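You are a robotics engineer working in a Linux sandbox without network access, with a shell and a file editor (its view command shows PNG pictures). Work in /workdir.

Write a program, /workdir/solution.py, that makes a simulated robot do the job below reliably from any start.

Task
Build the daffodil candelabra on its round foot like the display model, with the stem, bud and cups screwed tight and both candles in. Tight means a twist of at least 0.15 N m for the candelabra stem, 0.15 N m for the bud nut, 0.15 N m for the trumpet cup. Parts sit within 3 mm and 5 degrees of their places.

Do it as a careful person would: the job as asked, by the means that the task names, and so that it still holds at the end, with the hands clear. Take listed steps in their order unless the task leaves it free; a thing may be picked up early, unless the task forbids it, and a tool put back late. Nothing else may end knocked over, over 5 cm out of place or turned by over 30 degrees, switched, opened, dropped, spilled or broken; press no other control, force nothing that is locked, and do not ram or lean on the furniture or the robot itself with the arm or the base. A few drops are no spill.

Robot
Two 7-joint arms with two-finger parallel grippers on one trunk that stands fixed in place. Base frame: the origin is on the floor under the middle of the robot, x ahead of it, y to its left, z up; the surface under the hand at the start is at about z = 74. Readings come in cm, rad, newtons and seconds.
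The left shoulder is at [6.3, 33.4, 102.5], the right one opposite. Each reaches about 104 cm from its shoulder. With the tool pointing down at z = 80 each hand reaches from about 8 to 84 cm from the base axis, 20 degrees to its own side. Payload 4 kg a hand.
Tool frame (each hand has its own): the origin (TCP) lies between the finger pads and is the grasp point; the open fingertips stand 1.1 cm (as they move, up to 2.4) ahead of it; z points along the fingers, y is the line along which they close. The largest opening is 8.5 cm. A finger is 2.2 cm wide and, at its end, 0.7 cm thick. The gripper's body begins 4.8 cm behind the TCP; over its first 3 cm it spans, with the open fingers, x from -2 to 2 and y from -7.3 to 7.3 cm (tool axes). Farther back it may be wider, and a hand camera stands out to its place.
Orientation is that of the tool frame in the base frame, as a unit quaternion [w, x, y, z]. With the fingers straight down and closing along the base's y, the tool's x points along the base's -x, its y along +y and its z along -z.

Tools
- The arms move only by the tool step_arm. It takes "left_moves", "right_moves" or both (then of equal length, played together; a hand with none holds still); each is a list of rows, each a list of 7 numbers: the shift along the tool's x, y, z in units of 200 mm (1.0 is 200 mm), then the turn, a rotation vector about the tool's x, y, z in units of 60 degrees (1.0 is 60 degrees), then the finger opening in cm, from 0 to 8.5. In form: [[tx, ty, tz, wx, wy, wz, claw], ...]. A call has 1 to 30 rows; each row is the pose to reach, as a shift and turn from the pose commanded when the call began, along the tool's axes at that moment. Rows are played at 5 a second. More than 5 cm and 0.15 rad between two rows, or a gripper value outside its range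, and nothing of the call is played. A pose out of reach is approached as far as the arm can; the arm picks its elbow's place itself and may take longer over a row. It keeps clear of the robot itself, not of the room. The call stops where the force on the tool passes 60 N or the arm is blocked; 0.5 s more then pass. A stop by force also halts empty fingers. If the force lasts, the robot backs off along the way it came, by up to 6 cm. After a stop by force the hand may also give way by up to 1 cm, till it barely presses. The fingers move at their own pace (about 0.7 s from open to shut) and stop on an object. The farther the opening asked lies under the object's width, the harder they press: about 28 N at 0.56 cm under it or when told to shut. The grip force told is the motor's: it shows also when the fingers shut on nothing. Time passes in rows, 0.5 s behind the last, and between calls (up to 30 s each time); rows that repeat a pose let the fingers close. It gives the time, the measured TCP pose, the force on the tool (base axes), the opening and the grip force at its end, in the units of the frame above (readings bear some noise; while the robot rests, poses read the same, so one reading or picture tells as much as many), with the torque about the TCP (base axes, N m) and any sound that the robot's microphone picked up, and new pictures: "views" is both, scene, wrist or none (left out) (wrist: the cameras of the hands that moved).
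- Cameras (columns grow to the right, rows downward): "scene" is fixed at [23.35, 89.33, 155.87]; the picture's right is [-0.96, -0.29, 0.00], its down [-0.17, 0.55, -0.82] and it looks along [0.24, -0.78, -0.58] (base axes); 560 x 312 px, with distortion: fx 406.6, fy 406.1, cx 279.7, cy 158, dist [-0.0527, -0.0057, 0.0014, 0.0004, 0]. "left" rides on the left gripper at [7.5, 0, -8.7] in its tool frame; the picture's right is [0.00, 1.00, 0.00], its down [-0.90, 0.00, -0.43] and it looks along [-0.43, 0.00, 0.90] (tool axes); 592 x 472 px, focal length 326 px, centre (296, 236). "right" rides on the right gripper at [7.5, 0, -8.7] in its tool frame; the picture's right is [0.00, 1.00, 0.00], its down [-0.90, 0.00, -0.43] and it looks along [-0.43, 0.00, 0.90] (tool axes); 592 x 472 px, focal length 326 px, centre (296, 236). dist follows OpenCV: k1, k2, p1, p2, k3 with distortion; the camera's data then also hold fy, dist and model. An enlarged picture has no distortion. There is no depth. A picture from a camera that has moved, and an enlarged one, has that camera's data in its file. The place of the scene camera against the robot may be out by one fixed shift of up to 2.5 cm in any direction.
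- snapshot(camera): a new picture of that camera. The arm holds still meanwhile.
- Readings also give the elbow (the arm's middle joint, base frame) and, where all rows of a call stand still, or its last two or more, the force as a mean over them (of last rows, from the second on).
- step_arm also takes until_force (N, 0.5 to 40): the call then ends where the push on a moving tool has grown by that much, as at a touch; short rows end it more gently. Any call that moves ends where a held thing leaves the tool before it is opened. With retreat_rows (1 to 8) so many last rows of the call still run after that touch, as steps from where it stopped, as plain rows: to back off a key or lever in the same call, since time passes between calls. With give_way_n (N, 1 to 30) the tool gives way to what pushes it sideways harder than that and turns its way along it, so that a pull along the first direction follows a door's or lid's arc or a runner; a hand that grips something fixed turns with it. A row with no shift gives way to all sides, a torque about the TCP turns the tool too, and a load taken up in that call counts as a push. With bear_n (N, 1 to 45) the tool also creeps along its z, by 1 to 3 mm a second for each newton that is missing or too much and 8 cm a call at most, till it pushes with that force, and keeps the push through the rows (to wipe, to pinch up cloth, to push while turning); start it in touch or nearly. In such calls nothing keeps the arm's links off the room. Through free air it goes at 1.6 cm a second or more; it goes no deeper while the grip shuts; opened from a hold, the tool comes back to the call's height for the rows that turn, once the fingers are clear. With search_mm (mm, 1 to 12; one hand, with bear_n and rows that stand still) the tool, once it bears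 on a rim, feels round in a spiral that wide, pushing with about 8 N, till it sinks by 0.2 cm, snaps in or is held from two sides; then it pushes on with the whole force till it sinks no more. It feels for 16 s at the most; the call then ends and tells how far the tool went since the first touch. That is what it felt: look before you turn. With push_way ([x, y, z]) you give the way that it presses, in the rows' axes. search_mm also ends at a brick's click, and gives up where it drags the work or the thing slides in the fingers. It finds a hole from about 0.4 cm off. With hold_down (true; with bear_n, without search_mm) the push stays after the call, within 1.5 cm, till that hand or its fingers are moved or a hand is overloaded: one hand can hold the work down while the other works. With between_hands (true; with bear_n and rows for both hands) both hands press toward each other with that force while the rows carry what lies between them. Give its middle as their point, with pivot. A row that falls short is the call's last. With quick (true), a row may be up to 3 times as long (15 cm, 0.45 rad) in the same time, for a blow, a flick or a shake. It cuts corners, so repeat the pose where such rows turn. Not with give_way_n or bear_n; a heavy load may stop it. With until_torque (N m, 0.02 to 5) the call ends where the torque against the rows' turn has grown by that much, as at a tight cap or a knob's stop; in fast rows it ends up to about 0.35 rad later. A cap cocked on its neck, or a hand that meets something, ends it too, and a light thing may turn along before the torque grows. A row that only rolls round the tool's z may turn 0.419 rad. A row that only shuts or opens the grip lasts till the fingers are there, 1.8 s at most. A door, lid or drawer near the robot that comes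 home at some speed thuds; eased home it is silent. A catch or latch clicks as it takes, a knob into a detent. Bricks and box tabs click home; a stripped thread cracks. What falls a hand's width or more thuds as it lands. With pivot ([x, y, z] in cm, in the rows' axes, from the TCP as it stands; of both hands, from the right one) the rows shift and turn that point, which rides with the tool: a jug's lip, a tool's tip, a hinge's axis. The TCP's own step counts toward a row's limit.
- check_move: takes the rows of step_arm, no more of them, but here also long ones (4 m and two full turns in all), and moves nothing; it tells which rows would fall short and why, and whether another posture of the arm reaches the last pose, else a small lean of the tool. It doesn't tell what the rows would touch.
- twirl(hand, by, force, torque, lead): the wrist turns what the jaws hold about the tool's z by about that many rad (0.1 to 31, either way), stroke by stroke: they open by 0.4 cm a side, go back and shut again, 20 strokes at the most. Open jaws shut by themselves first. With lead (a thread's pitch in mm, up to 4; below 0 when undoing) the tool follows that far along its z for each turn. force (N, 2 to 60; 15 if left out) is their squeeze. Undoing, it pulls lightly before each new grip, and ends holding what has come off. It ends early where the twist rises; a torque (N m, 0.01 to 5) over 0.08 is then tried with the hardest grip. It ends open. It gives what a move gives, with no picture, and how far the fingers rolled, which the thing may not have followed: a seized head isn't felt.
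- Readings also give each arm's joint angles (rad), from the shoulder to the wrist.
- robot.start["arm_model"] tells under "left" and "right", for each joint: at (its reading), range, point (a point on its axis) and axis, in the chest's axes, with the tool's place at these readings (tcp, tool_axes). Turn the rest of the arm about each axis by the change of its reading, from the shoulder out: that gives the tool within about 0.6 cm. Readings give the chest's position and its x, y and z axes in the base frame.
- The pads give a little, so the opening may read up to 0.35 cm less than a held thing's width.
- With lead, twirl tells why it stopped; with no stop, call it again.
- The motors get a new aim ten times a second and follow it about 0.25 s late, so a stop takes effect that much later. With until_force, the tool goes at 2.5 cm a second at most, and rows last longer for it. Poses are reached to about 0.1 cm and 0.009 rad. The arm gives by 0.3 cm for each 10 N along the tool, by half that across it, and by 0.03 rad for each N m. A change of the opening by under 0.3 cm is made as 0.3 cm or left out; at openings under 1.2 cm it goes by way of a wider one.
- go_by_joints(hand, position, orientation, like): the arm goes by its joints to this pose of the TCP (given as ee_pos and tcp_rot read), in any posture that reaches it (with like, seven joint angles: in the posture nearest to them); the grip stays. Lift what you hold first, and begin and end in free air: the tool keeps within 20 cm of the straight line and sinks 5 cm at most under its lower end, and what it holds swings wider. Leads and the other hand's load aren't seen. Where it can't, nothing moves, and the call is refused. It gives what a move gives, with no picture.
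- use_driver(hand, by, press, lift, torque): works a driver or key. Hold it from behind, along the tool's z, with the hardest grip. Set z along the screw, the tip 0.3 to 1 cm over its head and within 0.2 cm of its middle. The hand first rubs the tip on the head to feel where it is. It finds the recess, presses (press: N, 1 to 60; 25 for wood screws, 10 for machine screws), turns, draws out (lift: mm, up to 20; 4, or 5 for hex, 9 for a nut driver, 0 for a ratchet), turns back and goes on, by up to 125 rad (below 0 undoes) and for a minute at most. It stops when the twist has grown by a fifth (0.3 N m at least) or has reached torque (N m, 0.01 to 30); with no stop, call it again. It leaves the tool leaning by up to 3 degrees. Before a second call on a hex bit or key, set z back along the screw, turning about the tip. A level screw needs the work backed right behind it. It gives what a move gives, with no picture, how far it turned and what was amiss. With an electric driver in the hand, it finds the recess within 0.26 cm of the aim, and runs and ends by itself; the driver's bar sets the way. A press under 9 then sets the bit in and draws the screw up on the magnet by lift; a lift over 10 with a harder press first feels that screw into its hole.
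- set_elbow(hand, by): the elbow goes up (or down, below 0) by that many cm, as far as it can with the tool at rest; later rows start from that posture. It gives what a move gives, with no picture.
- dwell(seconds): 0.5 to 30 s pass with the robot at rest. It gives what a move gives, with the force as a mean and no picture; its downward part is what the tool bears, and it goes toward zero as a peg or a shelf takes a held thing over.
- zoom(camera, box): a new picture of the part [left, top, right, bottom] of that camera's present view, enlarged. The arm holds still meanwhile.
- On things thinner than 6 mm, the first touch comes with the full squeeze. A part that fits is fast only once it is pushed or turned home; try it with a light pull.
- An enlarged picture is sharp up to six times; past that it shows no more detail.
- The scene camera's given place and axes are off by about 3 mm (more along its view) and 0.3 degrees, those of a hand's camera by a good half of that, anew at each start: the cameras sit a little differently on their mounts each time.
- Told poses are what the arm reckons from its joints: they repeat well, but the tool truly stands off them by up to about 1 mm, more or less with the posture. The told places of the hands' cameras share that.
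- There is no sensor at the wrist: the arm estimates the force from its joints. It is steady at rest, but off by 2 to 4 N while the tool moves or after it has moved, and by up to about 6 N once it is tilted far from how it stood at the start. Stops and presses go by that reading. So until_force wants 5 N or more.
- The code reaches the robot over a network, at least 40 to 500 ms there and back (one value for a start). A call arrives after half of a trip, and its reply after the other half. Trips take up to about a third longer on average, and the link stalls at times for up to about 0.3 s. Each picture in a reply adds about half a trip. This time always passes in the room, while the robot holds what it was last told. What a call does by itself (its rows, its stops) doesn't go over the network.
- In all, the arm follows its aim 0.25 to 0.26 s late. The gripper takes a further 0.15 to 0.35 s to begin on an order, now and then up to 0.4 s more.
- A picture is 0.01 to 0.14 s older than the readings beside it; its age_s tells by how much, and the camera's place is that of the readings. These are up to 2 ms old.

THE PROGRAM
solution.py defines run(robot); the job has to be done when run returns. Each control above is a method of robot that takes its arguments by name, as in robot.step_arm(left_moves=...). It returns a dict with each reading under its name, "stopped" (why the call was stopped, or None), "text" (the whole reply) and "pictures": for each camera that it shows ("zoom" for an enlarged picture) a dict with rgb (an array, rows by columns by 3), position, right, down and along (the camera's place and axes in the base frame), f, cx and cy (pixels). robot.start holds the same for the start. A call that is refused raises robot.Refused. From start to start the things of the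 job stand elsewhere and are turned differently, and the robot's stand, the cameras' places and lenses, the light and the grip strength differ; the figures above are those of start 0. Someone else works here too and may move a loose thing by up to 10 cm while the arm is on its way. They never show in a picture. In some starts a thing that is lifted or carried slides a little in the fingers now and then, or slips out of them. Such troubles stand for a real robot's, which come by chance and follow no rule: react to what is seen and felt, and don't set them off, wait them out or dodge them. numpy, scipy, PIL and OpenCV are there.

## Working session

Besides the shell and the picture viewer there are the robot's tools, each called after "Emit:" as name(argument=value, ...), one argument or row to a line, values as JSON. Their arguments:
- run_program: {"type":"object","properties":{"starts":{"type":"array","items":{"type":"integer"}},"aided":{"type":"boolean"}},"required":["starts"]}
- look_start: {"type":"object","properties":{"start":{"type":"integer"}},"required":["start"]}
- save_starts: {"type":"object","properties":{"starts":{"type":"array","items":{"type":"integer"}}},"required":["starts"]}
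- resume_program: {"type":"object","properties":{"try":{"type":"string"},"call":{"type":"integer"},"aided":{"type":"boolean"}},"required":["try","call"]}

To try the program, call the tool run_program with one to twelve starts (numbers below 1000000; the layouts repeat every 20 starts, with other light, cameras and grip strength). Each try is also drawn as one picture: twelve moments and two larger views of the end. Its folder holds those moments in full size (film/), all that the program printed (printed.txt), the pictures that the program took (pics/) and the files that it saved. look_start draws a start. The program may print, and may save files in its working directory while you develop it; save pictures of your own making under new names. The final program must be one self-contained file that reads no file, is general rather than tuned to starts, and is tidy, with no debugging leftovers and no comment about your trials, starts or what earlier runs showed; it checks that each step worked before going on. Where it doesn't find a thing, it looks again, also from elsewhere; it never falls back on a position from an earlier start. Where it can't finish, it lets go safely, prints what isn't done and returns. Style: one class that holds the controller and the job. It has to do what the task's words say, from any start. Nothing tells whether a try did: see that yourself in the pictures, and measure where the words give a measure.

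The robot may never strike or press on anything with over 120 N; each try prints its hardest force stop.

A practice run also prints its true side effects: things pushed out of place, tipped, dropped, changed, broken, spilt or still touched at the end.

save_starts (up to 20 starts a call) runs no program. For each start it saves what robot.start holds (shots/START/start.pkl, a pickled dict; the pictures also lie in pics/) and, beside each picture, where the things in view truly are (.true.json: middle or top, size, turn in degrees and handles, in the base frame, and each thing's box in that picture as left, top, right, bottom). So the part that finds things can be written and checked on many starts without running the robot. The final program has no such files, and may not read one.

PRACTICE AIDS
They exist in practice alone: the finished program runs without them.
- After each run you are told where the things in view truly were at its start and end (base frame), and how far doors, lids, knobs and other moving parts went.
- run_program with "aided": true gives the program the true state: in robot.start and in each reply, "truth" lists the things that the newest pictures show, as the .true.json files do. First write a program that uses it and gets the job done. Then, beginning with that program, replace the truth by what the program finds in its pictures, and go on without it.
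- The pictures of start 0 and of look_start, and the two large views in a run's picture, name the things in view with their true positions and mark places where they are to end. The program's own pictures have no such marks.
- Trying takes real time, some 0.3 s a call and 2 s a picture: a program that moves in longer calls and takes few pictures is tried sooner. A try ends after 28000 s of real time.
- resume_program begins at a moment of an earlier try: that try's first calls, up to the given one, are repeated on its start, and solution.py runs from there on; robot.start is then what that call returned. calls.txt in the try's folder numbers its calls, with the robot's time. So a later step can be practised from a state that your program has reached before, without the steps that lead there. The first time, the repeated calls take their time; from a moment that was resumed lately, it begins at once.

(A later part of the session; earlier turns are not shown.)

```bash
cd /workdir && sed -n 330,640p src/60_job.py
```

```text
        self.back_off(hand)

    def set_down(self, hand):
        """Put the load on the table in one of the poses planned for it."""
        load = self.load[hand]
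        seat = self.choose_seat(hand, load.plan.seats)
        self.travel(hand, shifted(seat, 2.0 * UP) @ inverse(load.frame))
        self.measure_load(hand)
        self.settle(hand, shifted(seat, 0.9 * UP) @ inverse(load.frame))
        self.feel_way(hand, shifted(seat, -0.2 * UP) @ inverse(load.frame), 0.12, 6)
        self.release(hand, seat)

    def hand_over(self, hand):
        """Turn the load over: the other hand takes it from the opposite side, its fingers between the giver's."""
        name, taker = self.load[hand].name, OTHER[hand]
        self.travel(hand, self.choose_seat(hand, PASSING_PLACES) @ inverse(self.load[hand].frame))
        self.measure_load(hand)
        grip = GRIPS[kind_of(name)][0]
        point = grip.point + (fingertip(grip.width) - grip.bite) * UP
        tools = [self.poses[name] @ tool_pose(point, yaw) for yaw in np.radians(grip.yaws)]
        tool = min(tools, key=lambda tool: self.effort(taker, tool) + CHANCY * (
            abs(tool[:3, 1] @ self.tool(hand)[:3, 1]) > 0.7 or not self.reaches(taker, tool)))
        plan = SimpleNamespace(hand=taker, tool=tool, grip=grip, opening=grip.width + 1.8, for_seat=True)
        self.travel(taker, tool @ pose((0, 0, -6)), plan.opening)
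        try:
            self.grasp(name, plan)
        except RuntimeError:
            self.back_off(taker)
            raise
        self.release(hand, self.poses[name])
        self.use(taker)

    def insert(self, hand):
        """Bring the load over its stud or cup, feel it in and let go."""
        load = self.load[hand]
        name, step = load.name, STEPS[load.name]
        views = self.find("foot", lambda: (hand, self.seat(name)[:3, 3] + step.tip / 2 * UP, 7, yaw_and_lean(
            self.choose_seat(hand, self.seats(name)) @ inverse(load.frame))[0]))
        seat = self.choose_seat(hand, self.seats(name))

        def over_seat(height):
            return shifted(seat, height * UP) @ inverse(load.frame)

        def entered():
            return self.poses[name][2, 3] - seat[2, 3] < max(step.tip - 0.3, step.drop + 0.3)

        self.travel(hand, over_seat(step.tip + 3.2))
        views.append(self.measure_load(hand, seat[:3, 3] + step.tip * UP))
        if self.best_fit(views[-1:], "foot", [self.poses["foot"]], 0.2)[1] < GOOD_FIT - 0.2:
            self.shunned.append(self.tool(hand))
            raise RuntimeError("the candelabra is no longer where it was")
        seat = pose(self.stud_point(views, name), seat[:3, :3])
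        self.line(hand, over_seat(step.tip + 0.4), 0.8)
        self.measure_load(hand)
        self.settle(hand, over_seat(step.tip + 0.35))
        self.feel_way(hand, over_seat(step.drop - 0.12), 0.12, 6)
        if not entered():
            self.step(hand, [[0] * 7] * 3, bear_n=8, search_mm=4, push_way=(-self.tool(hand)[2, :3]).tolist())
        if not entered():
            raise RuntimeError("it didn't go on")
        self.turned[name] = 0.0
        self.release(hand, shifted(seat, step.drop * UP))

    def near_seat(self, name):
        step = STEPS[name]
        off = self.poses[name][:3, 3] - place(self.poses[step.base], step.at)
        return (step.base in self.built and name not in self.mislaid and not self.holder_of(name)
                and np.linalg.norm(off[:2]) < 0.6 and abs(off[2]) < step.tip + 0.5 and tilt_of(self.poses[name]) < 0.14)

    def bring(self, name):
        """Get a part that was just measured onto its seat, or at least into a pose from which that can be done."""
        if not self.holder_of(name):
            plan = self.plan_fetch(name)
            if plan is None:
                raise RuntimeError("there is no way to grip it")
            self.pick(name, plan)
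        hand = self.holder_of(name)
        if self.load[hand].plan.for_seat:
            self.insert(hand)
        elif self.load[hand].plan.seats is PASSING_PLACES:
            self.hand_over(hand)
        else:
            self.set_down(hand)

    def locate(self, name):
        if not self.holder_of(name):
            self.find(name, lambda: self.stance_to_fetch(name))

    def height_on_seat(self, name):
        """How high over its seat a part is seen to sit; None unless it sits straight and in line."""
        if not self.near_seat(name):
            return None
        shape, step = shape_named(name), STEPS[name]
        views = self.find("foot", lambda: (self.active, place(self.seat(name), shape.middle), 7, None))
        yaws = np.arange(-shape.period / 2, shape.period / 2, 0.15)
        frame, support = self.best_fit(views, name, [self.poses[name] @ upright((0, 0, 0), yaw) for yaw in (0, *yaws)])
        self.poses[name], off = frame, frame[:3, 3] - self.stud_point(views, name)
        skew = bearing(frame[:3, 0]) - bearing(self.seat(name)[:3, 0])
        askew = step.play and abs(wrap(skew, shape.period)) > step.play
        if support < GOOD_FIT - 0.05 or np.linalg.norm(off[:2]) > 0.25 or tilt_of(frame) > 0.07 or askew:
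            self.shunned.append(self.tool(self.active))
            return None
        self.poses[name] = upright(self.seat(name)[:3, 3] + (off[2] > 0.2) * off[2] * UP, bearing(frame[:3, 0]))
        return off[2]

    # ------------------------------------------------------------ screwing

    def hold_foot(self, hold):
        self.travel(hold.hand, hold.ready, hold.opening)
        self.line(hold.hand, shifted(hold.tool, 0.7 * UP), 1.5)
        self.step(hold.hand, [[0] * 6 + [hold.opening]] * 8, bear_n=25, hold_down=True,
                  push_way=(-self.tool(hold.hand)[2, :3]).tolist())
        self.check_hold(hold)

    def check_hold(self, hold):
        if distance(self.tool(hold.hand), hold.tool) > 0.8 or self.state[hold.hand + "_force"][2] < 12:
            self.shunned.append(hold.tool)
            raise RuntimeError("the other hand has no hold on the foot")

    def take_up_stance(self, name):
        """Centre one hand's open fingers on a threaded part and hold the foot down with the other. Gives the plan."""
        plan = self.plan_screwing(name)[1]
        if plan is None:
            raise RuntimeError("there is no room to turn it and hold the foot")
        self.use(plan.hand)
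        self.travel(plan.hand, shifted(plan.start, 4.5 * UP), GRIPS[kind_of(name)][0].width + 1.6)
        self.feel_way(plan.hand, plan.start, 1.0, 10)
        if distance(self.tool(plan.hand), plan.start) > 0.6:
            raise RuntimeError("the fingers didn't get round it")
        self.hold_foot(plan.hold)
        plan.start = self.centre_on(name, plan)
        self.settle(plan.hand, plan.start)
        return plan

    def leave_stance(self, plan):
        holder = plan.hold.hand
        self.step(holder, rows_to(self.tool(holder), [shifted(self.tool(holder), 1.4 * UP)], plan.hold.opening))
        self.line(holder, plan.hold.ready, 1.5)
        self.park(holder)
        self.back_off(plan.hand)

    def centre_on(self, name, plan):
        """Look at the part between the open fingers from both ends of the stroke. Gives the pose to turn it from."""
        hand, grip, views = plan.hand, GRIPS[kind_of(name)][0], []
        for angle in (plan.sweep, -plan.sweep):
            self.roll(hand, angle)
            views.append(self.picture(hand, ball(place(self.poses[name], grip.point), 3.2)))
        frame, support = fit(views, shape_named(name).mesh, self.poses[name], [0.2, 0.2, 0.15, 0.01, 0.01, 0.1],
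                             grip.point, reach=0.4)
        shift = place(frame, grip.point) - place(self.poses[name], grip.point)
        return shifted(plan.start, shift * (support > GOOD_FIT - 0.1))

    def stroke(self, hand, width, angle, lead=0.0, push=0.0):
        """Grip, turn, let go and turn back. Gives the angle turned and the twist that was held at its end.

        With a push, the turn is slow and goes only that much further once it meets resistance."""
        start = self.tool(hand)
        self.set_claw(hand, 0)
        if abs(self.opening(hand) - width) > 0.45:
            raise RuntimeError("it is not between the fingers")
        if not push:
            self.roll(hand, angle, sink=lead * angle)
        elif self.roll(hand, angle, 0.06, lead * angle, until_torque=0.2):
            self.roll(hand, push, 0.06)
        angle, twist = bearing((inverse(start) @ self.tool(hand))[:3, 0]), self.state[hand + "_torque"][2]
        self.set_claw(hand, width + 0.9)
        twist -= self.state[hand + "_torque"][2]
        self.roll(hand, -angle)
        return angle, twist

    def screw(self, name):
        """Run a part down its thread and tighten it. True if it was felt to be tight.

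        It is tight after two firm twists, or where weak fingers keep slipping on it at a twist that will do.
        The stem need only be snug, since the bud's twist goes through the stem's thread too."""
        plan, step, width = self.take_up_stance(name), STEPS[name], GRIPS[kind_of(name)][0].width
        hand, thread = plan.hand, 2 * np.pi * step.turns
        lead, first = step.drop / thread, self.turned.get(name, thread)
        turned, twists, tight = first, [], False
        while not tight and turned < max(thread, first) + 5 * np.pi and len(twists) < 24:
            self.check_hold(plan.hold)
            if turned < thread - 1.6:
                turned += self.stroke(hand, width, min(plan.sweep, thread - 1.0 - turned), lead)[0]
            else:
                angle, twist = self.stroke(hand, width, min(plan.sweep, 1.7), lead * (turned < thread),
                                           min(0.07 + 0.015 * len(twists), 0.17))
                turned += angle
                twists.append(twist)
                snug = turned > max(thread, first) + 2 and max(twists[-3:]) >= TIGHT
                slipping = len(twists) >= 8 and np.median(twists[-5:]) > TIGHT + 0.01
                tight = sum(sorted(twists)[-2:]) >= 2 * FIRM or slipping or snug and name == "stem"
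            self.turned[name] = turned
            centred = shifted(plan.start, -lead * (min(turned, thread) - min(first, thread)) * UP)
            if not tight and distance(self.tool(hand), centred) > 0.12:
                self.line(hand, centred)
        self.poses[name] = pose(self.seat(name)[:3, 3], self.poses[name][:3, :3])
        self.leave_stance(plan)
        return tight

    # ------------------------------------------------------------ the job

    def stand_up(self, name):
        """Stand a lying part up while the candelabra isn't yet in the way. True once it is seen to stand."""
        self.locate(name)
        if tilt_of(self.poses[name]) < UPRIGHT and not self.holder_of(name):
            return True
        self.bring(name)
        return False

    def make_room(self, name):
        """Choose the way the arm will point, or move the foot if it stands too cramped. True once it is chosen."""
        if not self.holder_of(name):
            self.find(name, lambda: self.close_look(name, HANDS[int(self.middle(name)[1] < 0)]))
            self.direction = self.plan_direction(self.poses[name])
            if self.direction is not None:
                return True
            spots = islice((spot for spot in self.free_spots(name) if self.plan_direction(pose(spot)) is not None), 1)
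            plan = self.plan_pick(name, [upright(spot, yaw) for spot, yaw in product(spots, np.arange(12) * np.pi / 6)])
            if plan is None:
                raise LookupError("there is no room to build")
            self.pick(name, plan)
        self.set_down(self.holder_of(name))
        return False

    def install(self, name):
        """Do what a part needs next. True once it is seen on its seat, and felt tight if it is screwed."""
        screwed, height = STEPS[name].turns > 0, self.height_on_seat(name)
        if height is not None and height < 0.2 and (name in self.tight or not screwed):
            self.built.append(name)
            return True
        if height is not None and screwed:
            if self.screw(name):
                self.tight.add(name)
        else:
            self.locate(name)
            if not (screwed and self.near_seat(name)):
                self.bring(name)
        return False

    def put_on(self, *names):
        """Install parts in turn; those that are on already are checked and tightened anew."""
        for name in names:
            self.built = [part for part in self.built if part != name]
            self.tight.discard(name)
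            self.persist(self.install, name)

    def skew(self):
        """How far the arm is turned against the leaves, in the way that undoes the stem."""
        return wrap(bearing(self.poses["arm"][:3, 0]) - bearing(self.poses["collar"][:3, 0]), np.pi)

    def persist(self, work, name):
        """Work at a thing till that is done. After a mishap, draw back and go on from what is then seen."""
        trouble = "it doesn't sit right"
        self.dead_ends = {hand: [] for hand in HANDS}
        for _ in range(ATTEMPTS):
            try:
                if work(name):
                    return
            except RuntimeError as mishap:
                trouble = str(mishap)
                print(f"{name}: {trouble}")
                self.draw_back()
        raise LookupError(f"{name}: {trouble}")

    def draw_back(self):
        """Get both hands out of touch; a load stays held."""
        for hand in HANDS:
            with suppress(RuntimeError):
                if self.load[hand]:
                    self.line(hand, shifted(self.tool(hand), 3.5 * UP), 0.8)
                elif self.tool(hand)[2, 3] < TABLE + 29:
                    self.set_claw(hand, max(self.claw[hand], self.opening(hand) + 1.2))
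                    self.back_off(hand)

    def let_go(self):
        """Set down what is still held, with the fingers down over a clear spot, and take the hands away."""
        for hand in HANDS:
            with suppress(RuntimeError):
                if self.load[hand]:
                    name = self.load[hand].name
                    spots = self.free_spots(name) or [np.r_[self.middle(name)[:2], TABLE]]
                    tools = [tool_pose(spot + 14 * UP, yaw) for spot, yaw in product(spots, np.arange(12) * np.pi / 6)]
                    self.travel(hand, min(tools, key=lambda tool: self.effort(hand, tool)))
                    self.feel_way(hand, shifted(self.tool(hand), -12.5 * UP), 0.5, 8)
                    self.release(hand, self.poses[name])
                self.park(hand)

    def build(self):
        try:
            self.take_stock()
            for name in STOOD_UP:
                self.persist(self.stand_up, name)
            self.persist(self.make_room, "foot")
            self.put_on("collar", "stem", "arm", "bud")
            clamped = self.skew()
            self.put_on("petals 1", "cup 1", "petals 2", "cup 2")
            if self.skew() > clamped + SLACK:
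                self.put_on("bud")
            self.put_on("candle 1", "candle 2", "candle 1")
        except (RuntimeError, LookupError) as trouble:
            print(f"Stopped: {trouble}")
        self.let_go()
        missing = [name for name in STEPS if name not in self.built]
        print("Not done: " + ", ".join(missing) if missing else "The candelabra is built.")


def run(robot):
    CandelabraBuilder(robot).build()
```

```bash
cd /workdir && cat dev/ck.py dev/drops.py dev/sub.py dev/logger.py dev/mkresume.py dev/lg.sh; cat /tmp/drops1.txt | grep -c . ; grep NONE /tmp/drops1.txt | head -50
```

```text
exec(open('/workdir/dev/vis.py').read())
def restore(path,n):
    b=builder(n); d=pickle.load(open(path,'rb')); d.pop('lens'); vars(b).update(d); return b
def P(F):
    if F is None: return "None"
    return f"{F[:3,3]} y{np.degrees(bearing(F[:3,0])):.0f} t{np.degrees(tilt_of(F)):.1f}"
def T(F):
    y, l = yaw_and_lean(F); return f"{F[:3,3]} y{np.degrees(y):.0f} l{np.degrees(np.linalg.norm(l)):.0f}"
def VR(p):
    """a logged view, as the program had it"""
    d=pk.load(p); cover=[(hand_mesh(d.opening),d.tool)]
    if d.load: cover.append((shape_named(d.load[0]).mesh,d.tool@d.load[1]))
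    v=view_of(d.rgb,d.f,d.centre,d.frame,cover,d.tint); v.d=d; return v
def state(v,n):
    b=builder(n); b.poses={k:x.copy() for k,x in v.d.poses.items()}; b.built=list(v.d.built)
    if v.d.load: b.load[v.d.hand]=SimpleNamespace(name=v.d.load[0],frame=v.d.load[1],width=v.d.opening,point=GRIPS[kind_of(v.d.load[0])][0].point)
    return b
def drawfit(v,items,cover=(),scale=1):
    im=cv2.resize(v.rgb,None,fx=scale,fy=scale,interpolation=cv2.INTER_CUBIC)
    for mesh,frame in items:
        p,n=outline(v,mesh,frame); s=uncovered(v,p,cover); p,n=p[s],n[s]
        if not len(p): continue
        px=project(v,p); o,st=edges_across(v,px,n,4); tol=max(1.2,.03*v.f/np.linalg.norm(frame[:3,3]-v.frame[:3,3])); q=np.max(st*np.exp(-.5*(o/tol)**2),1)
        for u,k in zip((px+.5)*scale-.5,q): cv2.circle(im,(int(round(u[0]*4)),int(round(u[1]*4))),6,(0,0,255) if k>.4 else (255,0,0),-1,cv2.LINE_AA,2)
    return im
def truth(v,name,F):
    k=kind_of(name); c=place(F,(0,0,HC[k])); ts=[t for t in v.d.truth if NAMES.get(t['name'])==k]
    return min(ts,key=lambda t:np.linalg.norm(c-t['centre'])) if ts else None
import sys,pickle,time,glob
exec(''.join(open(f).read() for f in sorted(glob.glob('/workdir/src/*.py'))))
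np.set_printoptions(precision=1,suppress=True)
seed=int(sys.argv[1]); rng=np.random.default_rng(seed)
cks={}
for r in sorted(glob.glob('/workdir/runs/02[12]_start*')):
    cks[r]=sorted(glob.glob(r+'/ck*.pkl'))
runs=list(cks)
for it in range(int(sys.argv[2])):
    r=runs[rng.integers(len(runs))]; name=list(STEPS)[rng.integers(10)]
    if len(sys.argv)>3: name=sys.argv[3]
    d=None
    for c in cks[r]:
        d=pickle.load(open(c,'rb'))
        if len(d['built'])==list(STEPS).index(name)+1: break
    else: continue
    n=int(r.split('start')[1])%20
    b=CandelabraBuilder(SimpleNamespace(start=pickle.load(open(f'/workdir/shots/{n}/start.pkl','rb')))); d.pop('lens'); vars(b).update(d)
    if b.direction is None: continue
    sh=shape_named(name); src=b.middle(name)[:2].copy(); dst=b.seat(name)[:2,3]
    pts=b.obstacles([name])
    for _ in range(200):
        rest=[x for x in sh.rests if x[1]==0]; rest=rest[rng.integers(len(rest))][0]
        if kind_of(name) in('stem','candle'): rest=sh.rests[1][0]
        axes=turn(rng.uniform(0,7)*UP)@turn([np.radians(rest),0,0])
        if kind_of(name) in('petals','cup'): axes=axes@turn(rng.uniform(0,7)*UP)
        xy=src+rng.uniform(0,1)*(dst-src)+rng.normal(0,4,2)
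        F=pose((0,0,-np.min(sh.cloud@axes[2])),axes); F[:2,3]=xy-place(F,sh.middle)[:2]
        g=b.on_ground(np.c_[place(F,sh.cloud)[:,:2],np.full(len(sh.cloud),TABLE)])[:,2]
        if np.ptp(g)>0: continue
        F[2,3]+=g[0]; c=place(F,sh.cloud)
        if c[:,0].min()<21: continue
        near=pts[(np.linalg.norm(pts[:,:2]-xy,axis=1)<14)&(pts[:,2]>g[0]+.1)]
        if len(near) and np.linalg.norm(near[:,None]-c[None,::3],axis=2).min()<.45: continue
        break
    else: continue
    b.poses[name]=F; t=time.process_time(); chain=[]
    for k in range(4):
        p=b.plan_fetch(name)
        if p is None: chain.append('NONE'); break
        chain.append(('seat' if p.for_seat else 'pass' if p.seats is PASSING_PLACES else 'down')+('' if p.sure else '?'))
        if chain[-1][0]!='d': break
        s=b.plan_put(p.hand,inverse(p.tool)@b.poses[name],p.grip.width,p.seats,b.obstacles([name]))[1]
        if s is None: chain.append('NOPUT'); break
        b.poses[name]=s
    print(name,rest,r[-12:],c.mean(0),'yaw',round(np.degrees(bearing(F[:3,2] if rest>30 and rest<170 else F[:3,0]))),'foot',round(np.linalg.norm(xy-b.poses['foot'][:2,3]),1),' '.join(chain),f'{time.process_time()-t:.0f}s',flush=True)
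    if 'NO' in chain[-1]:
        b.poses[name]=F; pickle.dump((n,name,{k:v for k,v in vars(b).items() if k!='robot'}),open(f'/tmp/drop_{seed}_{it}.pkl','wb'))
def sub(f,a,b):
    f='/workdir/src/'+{'g':'10_geometry.py','p':'20_parts.py','v':'30_vision.py','c':'50_control.py','j':'60_job.py'}[f] if len(f)==1 else f
    s=open(f).read(); assert s.count(a)==1,(f,a,s.count(a)); open(f,'w').write(s.replace(a,b))


# ================================================================ development logging (not part of the final program)
import pickle, time, traceback, functools, base64, zlib
np.set_printoptions(precision=2, suppress=True, linewidth=200)
_L = SimpleNamespace(n=0, pics=0, truth=None, depth=0, tag="", f=None, t=0.0, save=True, resume=None, hook=None)
_NAMES = {'foot': 'candelabra foot', 'collar': 'leaf collar', 'stem': 'candelabra stem', 'arm': 'candelabra arm', 'bud': 'bud nut',
          'petals': 'petal ring', 'cup': 'trumpet cup', 'candle': 'lilac candle'}
_HC = {'foot': 2.35, 'collar': 2.1, 'stem': 5.4, 'arm': 0.85, 'bud': 2.1, 'petals': .4, 'cup': 1.9, 'candle': 5}
_B = CandelabraBuilder
def log(*a):
    if _L.f is None: _L.f = open("log.txt", "w")
    print(f"{_L.t:6.1f} #{_L.n} " + " " * _L.depth + " ".join(str(x) for x in a), file=_L.f, flush=True)
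def P(F):
    if F is None: return "None"
    return f"{F[:3,3]} y{np.degrees(bearing(F[:3,0])):.0f} t{np.degrees(tilt_of(F)):.1f}"
def T(F):
    y, l = yaw_and_lean(F); return f"{F[:3,3]} y{np.degrees(y):.0f} l{np.degrees(np.linalg.norm(l)):.0f}"
def err(name, F):
    k = kind_of(name)
    if not _L.truth or F is None or k not in _NAMES: return ""
    c = place(F, (0, 0, _HC[k])); ts = [t for t in _L.truth if t['name'] == _NAMES[k]]
    if not ts: return "(not in truth)"
    t = min(ts, key=lambda t: np.linalg.norm(c - t['centre']))
    return f"ERR{c - t['centre']} true {t['centre']} y{t['yaw']} t{t['tilt']}"
def wrap_method(name, before=None, after=None, indent=True):
    old = getattr(_B, name)
    @functools.wraps(old)
    def new(s, *a, **k):
        if before:
            m = before(s, *a, **k)
            if m is not None: log(name, m)
        _L.depth += indent; c = time.process_time()
        try: r = old(s, *a, **k)
        except BaseException as e:
            _L.depth -= indent; log(name, "RAISED", repr(e)[:200]); raise
        _L.depth -= indent
        if after:
            m = after(s, r, *a, **k)
            if m is not None: log(name, "->", m, f"cpu{time.process_time() - c:.1f}")
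        return r
    setattr(_B, name, new)
_call = _B.call
def call(s, control, **k):
    _L.n += 1
    if _L.hook: _L.hook(s, control, k)
    r = _call(s, control, **k)
    _L.t = r.get("t", _L.t)
    if r.get("truth") is not None and r.get("pictures"): _L.truth = r["truth"]
    if control == "check_move" and "fall short" in r["text"]: log("check_move", r["text"][:400])
    if control == "step_arm":
        o = {a: b for a, b in k.items() if "moves" not in a}; h = "left" if "left_moves" in k else "right"
        heard = [l for l in r["text"].split("\n") if "sound" in l.lower() or "heard" in l.lower()]
        if o or r["stopped"] or heard:
            log("step", h, o, T(s.tool(h)), "F", r[h + "_force"], "tz", r[h + "_torque"][2], "w", r[h + "_gripper_width"], r["stopped"] or "", heard or "",
                [l for l in r["text"].split("\n") if "search" in l or "felt" in l or "sank" in l] if "search_mm" in k else "")
    if control == "set_elbow": log("set_elbow", k, r[k["hand"] + "_elbow"], np.array(r[k["hand"] + "_joint angles"]), r["stopped"] or "")
    if control == "step_arm" and r[h + "_elbow"][2] < 108: log("LOW ELBOW", h, r[h + "_elbow"])
    if control == "go_by_joints": log("go_by_joints", k["hand"], r["stopped"])
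    return r
_B.call = call
_picture = _B.picture
def picture(s, hand, points=None):
    v = _picture(s, hand, points); _L.pics += 1
    if _L.save:
        d = dict(rgb=cv2.imencode(".png", v.rgb)[1], f=v.f, centre=v.centre + .5, tool=s.tool(hand), frame=v.frame, opening=s.opening(hand), hand=hand,
                 truth=_L.truth, aim=None, t=_L.t, poses={a: b.copy() for a, b in s.poses.items()}, built=list(s.built), tint=v.tint,
                 load=s.load[hand] and (s.load[hand].name, s.load[hand].frame.copy()))
        pickle.dump(d, open(f"v{_L.pics:03d}_{_L.tag}.pkl", "wb"))
    return v
_B.picture = picture
def tag(t):
    def f(s, *a, **k):
        n = next((x for x in a if isinstance(x, str) and x not in HANDS), None) or next((l.name for l in s.load.values() if l), "")
        _L.tag = t + "_" + n.replace(" ", ""); return n + f" v{_L.pics + 1}"
    return f
def checkpoint(s, name):
    d = {k: v for k, v in vars(s).items() if k not in ("robot", "state", "take_stock", "persist", "put_on")}
    d["lens"] = {h: dict(rgb=np.zeros((472, 592, 0)), **{k: s.robot.start["pictures"][h][k] for k in ("f", "cx", "cy")}) for h in HANDS}
    pickle.dump(d, open(f"ck{_L.n:04d}.pkl", "wb"))
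    return tag("seat")(s, name) + f" (checkpoint {_L.n})"
def name_of(s, hand): return s.load[hand].name if s.load[hand] else ""
wrap_method("take_stock", tag("survey"), lambda s, r: f"mislaid {s.mislaid} " + str([k for k in s.poses if "board" in k]))
wrap_method("calibrate", None, lambda s, r, h: f"{h} {s.mount[h][:3,3] - CAMERA[:3,3] if h in s.mount else None}")
wrap_method("spot", None, lambda s, r, v, n, *a: f"{n} {P(r)}")
wrap_method("best_fit", None, lambda s, r, v, n, g, *a: None if "survey" in _L.tag else f"{n} sup {r[1]:.2f} of {len(g)}")
wrap_method("match", None, lambda s, r, v, n: f"{n} {P(r)} {err(n, r)}")
wrap_method("find", tag("find"))
wrap_method("persist", lambda s, w, n: "=========== " + w.__name__ + " " + n)
wrap_method("height_on_seat", checkpoint, lambda s, r, n: f"{r} {P(s.poses[n])} {err(n, s.poses[n])}")
wrap_method("stud_point", None, lambda s, r, v, n: f"{r} vs seat {r - s.seat(n)[:3,3]}")
wrap_method("measure_load", tag("load"), lambda s, r, h, *a: f"{P(s.poses[name_of(s, h)])} inhand {place(s.load[h].frame, s.load[h].point)} {err(name_of(s, h), s.poses[name_of(s, h)])}")
wrap_method("plan_fetch", None, lambda s, r, n, **k: None if k else r and f"{n} {r.hand} {T(r.tool)} for_seat {r.for_seat} sure {r.sure} w{r.grip.width}" or n + " None")
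wrap_method("plan_direction", None, lambda s, r, f: f"{None if r is None else np.degrees(r)}")
wrap_method("pick", tag("pick"), lambda s, r, n, p: f"w {s.opening(p.hand)} grip {s.state[p.hand + '_grasp_force']}")
wrap_method("set_down", tag("down"))
wrap_method("hand_over", tag("pass"), lambda s, r, h: f"w {s.opening(OTHER[h])}")
wrap_method("insert", tag("insert"))
wrap_method("release", lambda s, h, F: f"{P(s.poses[name_of(s, h)])} off {s.poses[name_of(s, h)][:3,3] - F[:3,3]}")
wrap_method("screw", tag("screw"), lambda s, r, n: f"{r} turned {np.degrees(s.turned.get(n, 0)):.0f}")
wrap_method("hold_foot", lambda s, p: f"{p.hand} {T(p.tool)} open {p.opening}", lambda s, r, p: f"{s.tool(p.hand)[:3,3] - p.tool[:3,3]}")
wrap_method("centre_on", None, lambda s, r, n, p: f"sweep {np.degrees(p.sweep):.0f} {r[:3,3] - p.start[:3,3]} {err(n, shifted(s.poses[n], r[:3,3] - p.start[:3,3]))}")
wrap_method("stroke", None, lambda s, r, *a: f"{np.degrees(r[0]):.0f} twist {r[1]:.2f} gentle {len(a) > 4} holder {s.tool(OTHER[a[0]])[:3,3]} F{s.state[OTHER[a[0]] + '_force']} w{s.opening(OTHER[a[0]])}")
wrap_method("follow_leaves", None, lambda s, r, v: "collar " + P(s.poses["collar"])[-10:] + " arm " + P(s.poses["arm"])[-10:] + " true arm" + err("arm", s.poses["arm"])[-12:] + " collar" + err("collar", s.poses["collar"])[-12:])
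wrap_method("travel", lambda s, h, g, *a: f"{h} {T(g)} from q{np.array(s.state[h + '_joint angles'])}", indent=False)
wrap_method("skew", None, lambda s, r: f"{np.degrees(r):.1f}")
wrap_method("unwind", lambda s, h: f"{h} {T(s.tool(h))} q{np.array(s.state[h + '_joint angles'])}", lambda s, r, h: f"q{np.array(s.state[h + '_joint angles'])}")
wrap_method("draw_back", lambda s: "")
wrap_method("let_go", tag("end"))
_fit = fit
def fit(views, mesh, frame, *a, **k):
    r = _fit(views, mesh, frame, *a, **k)
    if k.get("near") or k.get("axes") is not None or "screw" in _L.tag: log("fit", f"sup {r[1]:.2f} moved {r[0][:3,3] - frame[:3,3]}")
    return r
def run(robot):
    try:
        if _L.resume:
            d = pickle.loads(zlib.decompress(base64.b64decode(_L.resume[1]))); _L.n = _L.resume[0]
            b = _B.__new__(_B); lens = d.pop("lens"); vars(b).update(dead_ends={h: [] for h in HANDS}, squeeze=22); vars(b).update(d)
            class R:
                start = {**robot.start, "pictures": lens}
                def __getattr__(s, k): return getattr(robot, k)
            b.robot = R(); b.state = robot.start; b.call("dwell", seconds=0.5); b.take_stock = lambda: None
            inst = b.persist; done = set(b.built); put = b.put_on
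            b.persist = lambda w, n: inst(w, n) if w.__name__ == "install" else None
            def put_on(*ns):
                for n in ns:
                    if n in done: done.discard(n)
                    else: put(n)
            b.put_on = put_on
        else: b = _B(robot)
        b.build()
        log("END cpu", time.process_time())
    except Exception:
        log(traceback.format_exc()); print("CRASH", traceback.format_exc()[-400:])
import sys,zlib,base64
r,n=sys.argv[1],int(sys.argv[2])
open('/workdir/dev/res.py','w').write(f"_L.resume=({n},{base64.b64encode(zlib.compress(open(f'/workdir/runs/{r}/ck{n:04d}.pkl','rb').read()))!r})\n")
# usage: lg.sh run [from] [to]  -- condensed log
grep -vE "travel |best_fit|  fit sup|plan_fetch|spot ->|find .* v[0-9]+$|measure_load [a-z]+ ?[12]? v|\(checkpoint|stud_point" runs/$1/log.txt | awk -v a=${2:-0} -v b=${3:-99999} '$1>=a && $1<=b' | sed -E "s/ cpu[0-9.]+$//; s/; the commanded pose is now the measured one//; s/, 'push_way': \[[^]]*\]//; s/  +/ /g" | cut -c1-${W:-210}
395
cup 1 180 021_start117 [ 32.8 -19.3  75.6] yaw -56 foot 20.5 NONE 31s
cup 1 180 021_start101 [ 41.7 -15.5  77. ] yaw -46 foot 22.1 NONE 44s
candle 1 90 021_start104 [ 50.9 -11.   75. ] yaw -80 foot 12.9 NONE 12s
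petals 2 180 022_start133 [32.3 -7.8 74.1] yaw 161 foot 7.4 NONE 11s
stem 91 021_start105 [39.4 36.3 76.6] yaw 33 foot 24.3 NONE 13s
cup 1 180 022_start149 [44.2 -7.8 75.6] yaw 163 foot 12.5 NONE 25s
cup 1 180 022_start119 [69.7  3.5 75.6] yaw -136 foot 24.7 NONE 29s
cup 1 180 021_start105 [62.5 15.8 75.6] yaw -137 foot 23.3 NONE 27s
cup 2 180 021_start103 [ 35.6 -19.5  77. ] yaw -110 foot 24.2 NONE 57s
candle 1 90 022_start107 [63.4 -7.3 75. ] yaw -71 foot 19.4 NONE 7s
petals 1 0 022_start149 [ 35.6 -19.3  75.8] yaw 69 foot 17.5 NONE 3s
cup 2 180 022_start114 [41.5  2.3 75.6] yaw 44 foot 14.7 NONE 27s
petals 1 0 021_start117 [ 40.3 -21.2  75.8] yaw 68 foot 16.4 NONE 2s
candle 1 90 021_start101 [58.1 -0.9 75. ] yaw 160 foot 11.9 NONE 7s
petals 1 180 021_start106 [ 35.5 -12.6  74.1] yaw -107 foot 8.2 NONE 10s
petals 1 180 021_start101 [54.5  0.4 74.1] yaw 31 foot 8.5 NONE 11s
candle 1 90 021_start104 [59.3 -6.5 75. ] yaw -38 foot 11.3 NONE 10s
candle 1 90 021_start117 [ 57.1 -12.   75. ] yaw -116 foot 8.7 NONE 11s
petals 2 180 022_start116 [50.7  0.9 74.1] yaw -132 foot 9.9 NONE 7s
cup 2 180 021_start117 [ 60.8 -12.1  75.6] yaw -27 foot 12.1 NONE 17s
petals 1 0 021_start102 [ 48.1 -10.   75.8] yaw -80 foot 24.0 NONE 3s
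petals 2 180 022_start149 [30.  -2.  74.1] yaw -112 foot 3.2 NONE 10s
cup 2 180 021_start100 [44.5 -3.8 75.6] yaw -162 foot 7.6 NONE 33s
cup 2 180 022_start107 [61.   4.8 75.6] yaw 154 foot 17.1 NONE 23s
collar 113 022_start116 [52.5  4.5 75.2] yaw -64 foot 11.6 NONE 5s
petals 1 0 021_start104 [51.3 -3.9 74.4] yaw -7 foot 5.8 NONE 5s
cup 2 180 021_start117 [ 66.6 -14.9  75.6] yaw 163 foot 18.5 NONE 19s
collar 113 021_start104 [40.6 15.3 75.2] yaw -37 foot 18.3 NONE 4s
cup 2 180 021_start108 [63.5  7.9 75.6] yaw -44 foot 8.2 NONE 22s
cup 2 180 021_start109 [25.4 -6.9 75.6] yaw 122 foot 7.5 NONE 24s
candle 2 90 021_start117 [ 63.9 -12.   75. ] yaw -64 foot 15.0 NONE 11s
petals 1 180 022_start133 [ 37.4 -10.4  74.1] yaw 120 foot 10.7 NONE 8s
candle 2 90 021_start104 [58.2 -6.  75. ] yaw -178 foot 9.9 NONE 10s
petals 1 0 022_start116 [ 66.9 -12.8  74.4] yaw -56 foot 11.5 NONE 4s
petals 1 180 022_start133 [39.1 -8.5 74.1] yaw 66 foot 9.7 NONE 10s
cup 2 180 021_start113 [50.3 -3.2 75.6] yaw -128 foot 16.7 NONE 62s
```

```bash
cd /workdir && ls runs/027_start142 | head -30; W=170 bash dev/lg.sh 027_start142 | tail -40; cat runs/027_start142/printed.txt | tail
```

```text
calls.txt
ck0108.pkl
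ck0128.pkl
ck0136.pkl
ck0144.pkl
ck0152.pkl
ck0160.pkl
ck0168.pkl
ck0176.pkl
ck0184.pkl
ck0192.pkl
ck0200.pkl
ck0208.pkl
ck0216.pkl
ck0224.pkl
film
film.png
log.txt
pics
printed.txt
solution.py
v001_survey_.pkl
v002_survey_.pkl
v003_survey_.pkl
v004_survey_.pkl
v005_survey_.pkl
v006_survey_.pkl
v007_survey_.pkl
v008_survey_.pkl
v009_survey_.pkl
 264.9 #134 draw_back 
 278.1 #136 height_on_seat -> None [69.48 17.05 73.46] y91 t0.8 ERR[-0.02 0.12 -0.54] true [69.5, 16.9, 76.1] y91.0 t0
 290.8 #142 match -> collar [69.56 17.15 73.7 ] y-89 t0.7 ERR[ 0.06 0.23 -0.3 ] true [69.5, 16.9, 76.1] y91.0 t0
 290.8 #142 draw_back 
 304.6 #144 height_on_seat -> None [69.56 17.15 73.7 ] y-89 t0.7 ERR[ 0.06 0.23 -0.3 ] true [69.5, 16.9, 76.1] y91.0 t0
 317.1 #150 match -> collar [69.54 17.06 73.79] y-89 t0.6 ERR[ 0.05 0.13 -0.21] true [69.5, 16.9, 76.1] y91.0 t0
 317.1 #150 draw_back 
 330.8 #152 height_on_seat -> None [69.54 17.06 73.79] y-89 t0.6 ERR[ 0.05 0.13 -0.21] true [69.5, 16.9, 76.1] y91.0 t0
 341.8 #158 match -> collar [69.54 17.11 73.76] y-89 t0.6 ERR[ 0.04 0.19 -0.24] true [69.5, 16.9, 76.1] y91.0 t0
 341.8 #158 draw_back 
 354.9 #160 height_on_seat -> None [69.54 17.11 73.76] y-89 t0.6 ERR[ 0.04 0.19 -0.24] true [69.5, 16.9, 76.1] y91.0 t0
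 366.2 #166 match -> collar [69.53 17.09 73.73] y-89 t0.7 ERR[ 0.03 0.16 -0.27] true [69.5, 16.9, 76.1] y91.0 t0
 366.2 #166 draw_back 
 378.2 #168 height_on_seat -> None [69.53 17.09 73.73] y-89 t0.7 ERR[ 0.03 0.16 -0.27] true [69.5, 16.9, 76.1] y91.0 t0
 388.7 #174 match -> collar [69.59 17.2 73.49] y-89 t0.9 ERR[ 0.09 0.26 -0.51] true [69.5, 16.9, 76.1] y91.0 t0
 388.7 #174 draw_back 
 399.7 #176 height_on_seat -> None [69.59 17.2 73.49] y-89 t0.9 ERR[ 0.09 0.26 -0.51] true [69.5, 16.9, 76.1] y91.0 t0
 411.1 #182 match -> collar [69.53 17.07 73.7 ] y-89 t0.7 ERR[ 0.03 0.14 -0.3 ] true [69.5, 16.9, 76.1] y91.0 t0
 411.1 #182 draw_back 
 423.8 #184 height_on_seat -> None [69.53 17.07 73.7 ] y-89 t0.7 ERR[ 0.03 0.14 -0.3 ] true [69.5, 16.9, 76.1] y91.0 t0
 434.9 #190 match -> collar [69.57 17.14 73.76] y-89 t0.7 ERR[ 0.07 0.22 -0.24] true [69.5, 16.9, 76.1] y91.0 t0
 434.9 #190 draw_back 
 447.8 #192 height_on_seat -> None [69.57 17.14 73.76] y-89 t0.7 ERR[ 0.07 0.22 -0.24] true [69.5, 16.9, 76.1] y91.0 t0
 458.6 #198 match -> collar [69.53 17.06 73.75] y-89 t0.6 ERR[ 0.03 0.14 -0.25] true [69.5, 16.9, 76.1] y91.0 t0
 458.6 #198 draw_back 
 469.8 #200 height_on_seat -> None [69.53 17.06 73.75] y-89 t0.6 ERR[ 0.03 0.14 -0.25] true [69.5, 16.9, 76.1] y91.0 t0
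 480.1 #206 match -> collar [69.56 17.13 73.85] y91 t0.5 ERR[ 0.06 0.21 -0.15] true [69.5, 16.9, 76.1] y91.0 t0
 480.1 #206 draw_back 
 493.3 #208 height_on_seat -> None [69.56 17.13 73.85] y91 t0.5 ERR[ 0.06 0.21 -0.15] true [69.5, 16.9, 76.1] y91.0 t0
 505.7 #214 match -> collar [69.54 17.08 73.77] y-89 t0.6 ERR[ 0.04 0.16 -0.23] true [69.5, 16.9, 76.1] y91.0 t0
 505.7 #214 draw_back 
 519.7 #216 height_on_seat -> None [69.54 17.08 73.77] y-89 t0.6 ERR[ 0.04 0.16 -0.23] true [69.5, 16.9, 76.1] y91.0 t0
 531.3 #222 match -> collar [69.55 17.14 73.74] y-89 t0.6 ERR[ 0.05 0.22 -0.26] true [69.5, 16.9, 76.1] y91.0 t0
 531.3 #222 draw_back 
 546.0 #224 height_on_seat -> None [69.55 17.14 73.74] y-89 t0.6 ERR[ 0.05 0.22 -0.26] true [69.5, 16.9, 76.1] y91.0 t0
 559.0 #230 match -> collar [69.55 16.99 73.45] y-89 t0.8 ERR[ 0.02 0.11 -0.55] true [69.5, 16.9, 76.1] y91.0 t0
 559.0 #230 draw_back 
 575.8 #232 persist RAISED LookupError('collar: there is no way to grip it')
 575.8 #232 let_go v59
 578.1 #234 END cpu 390.733852593
collar: there is no way to grip it
collar: there is no way to grip it
collar: there is no way to grip it
collar: there is no way to grip it
collar: there is no way to grip it
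collar: there is no way to grip it
collar: there is no way to grip it
collar: there is no way to grip it
Stopped: collar: there is no way to grip it
Not done: collar, stem, arm, bud, petals 1, cup 1, petals 2, cup 2, candle 1, candle 2
```

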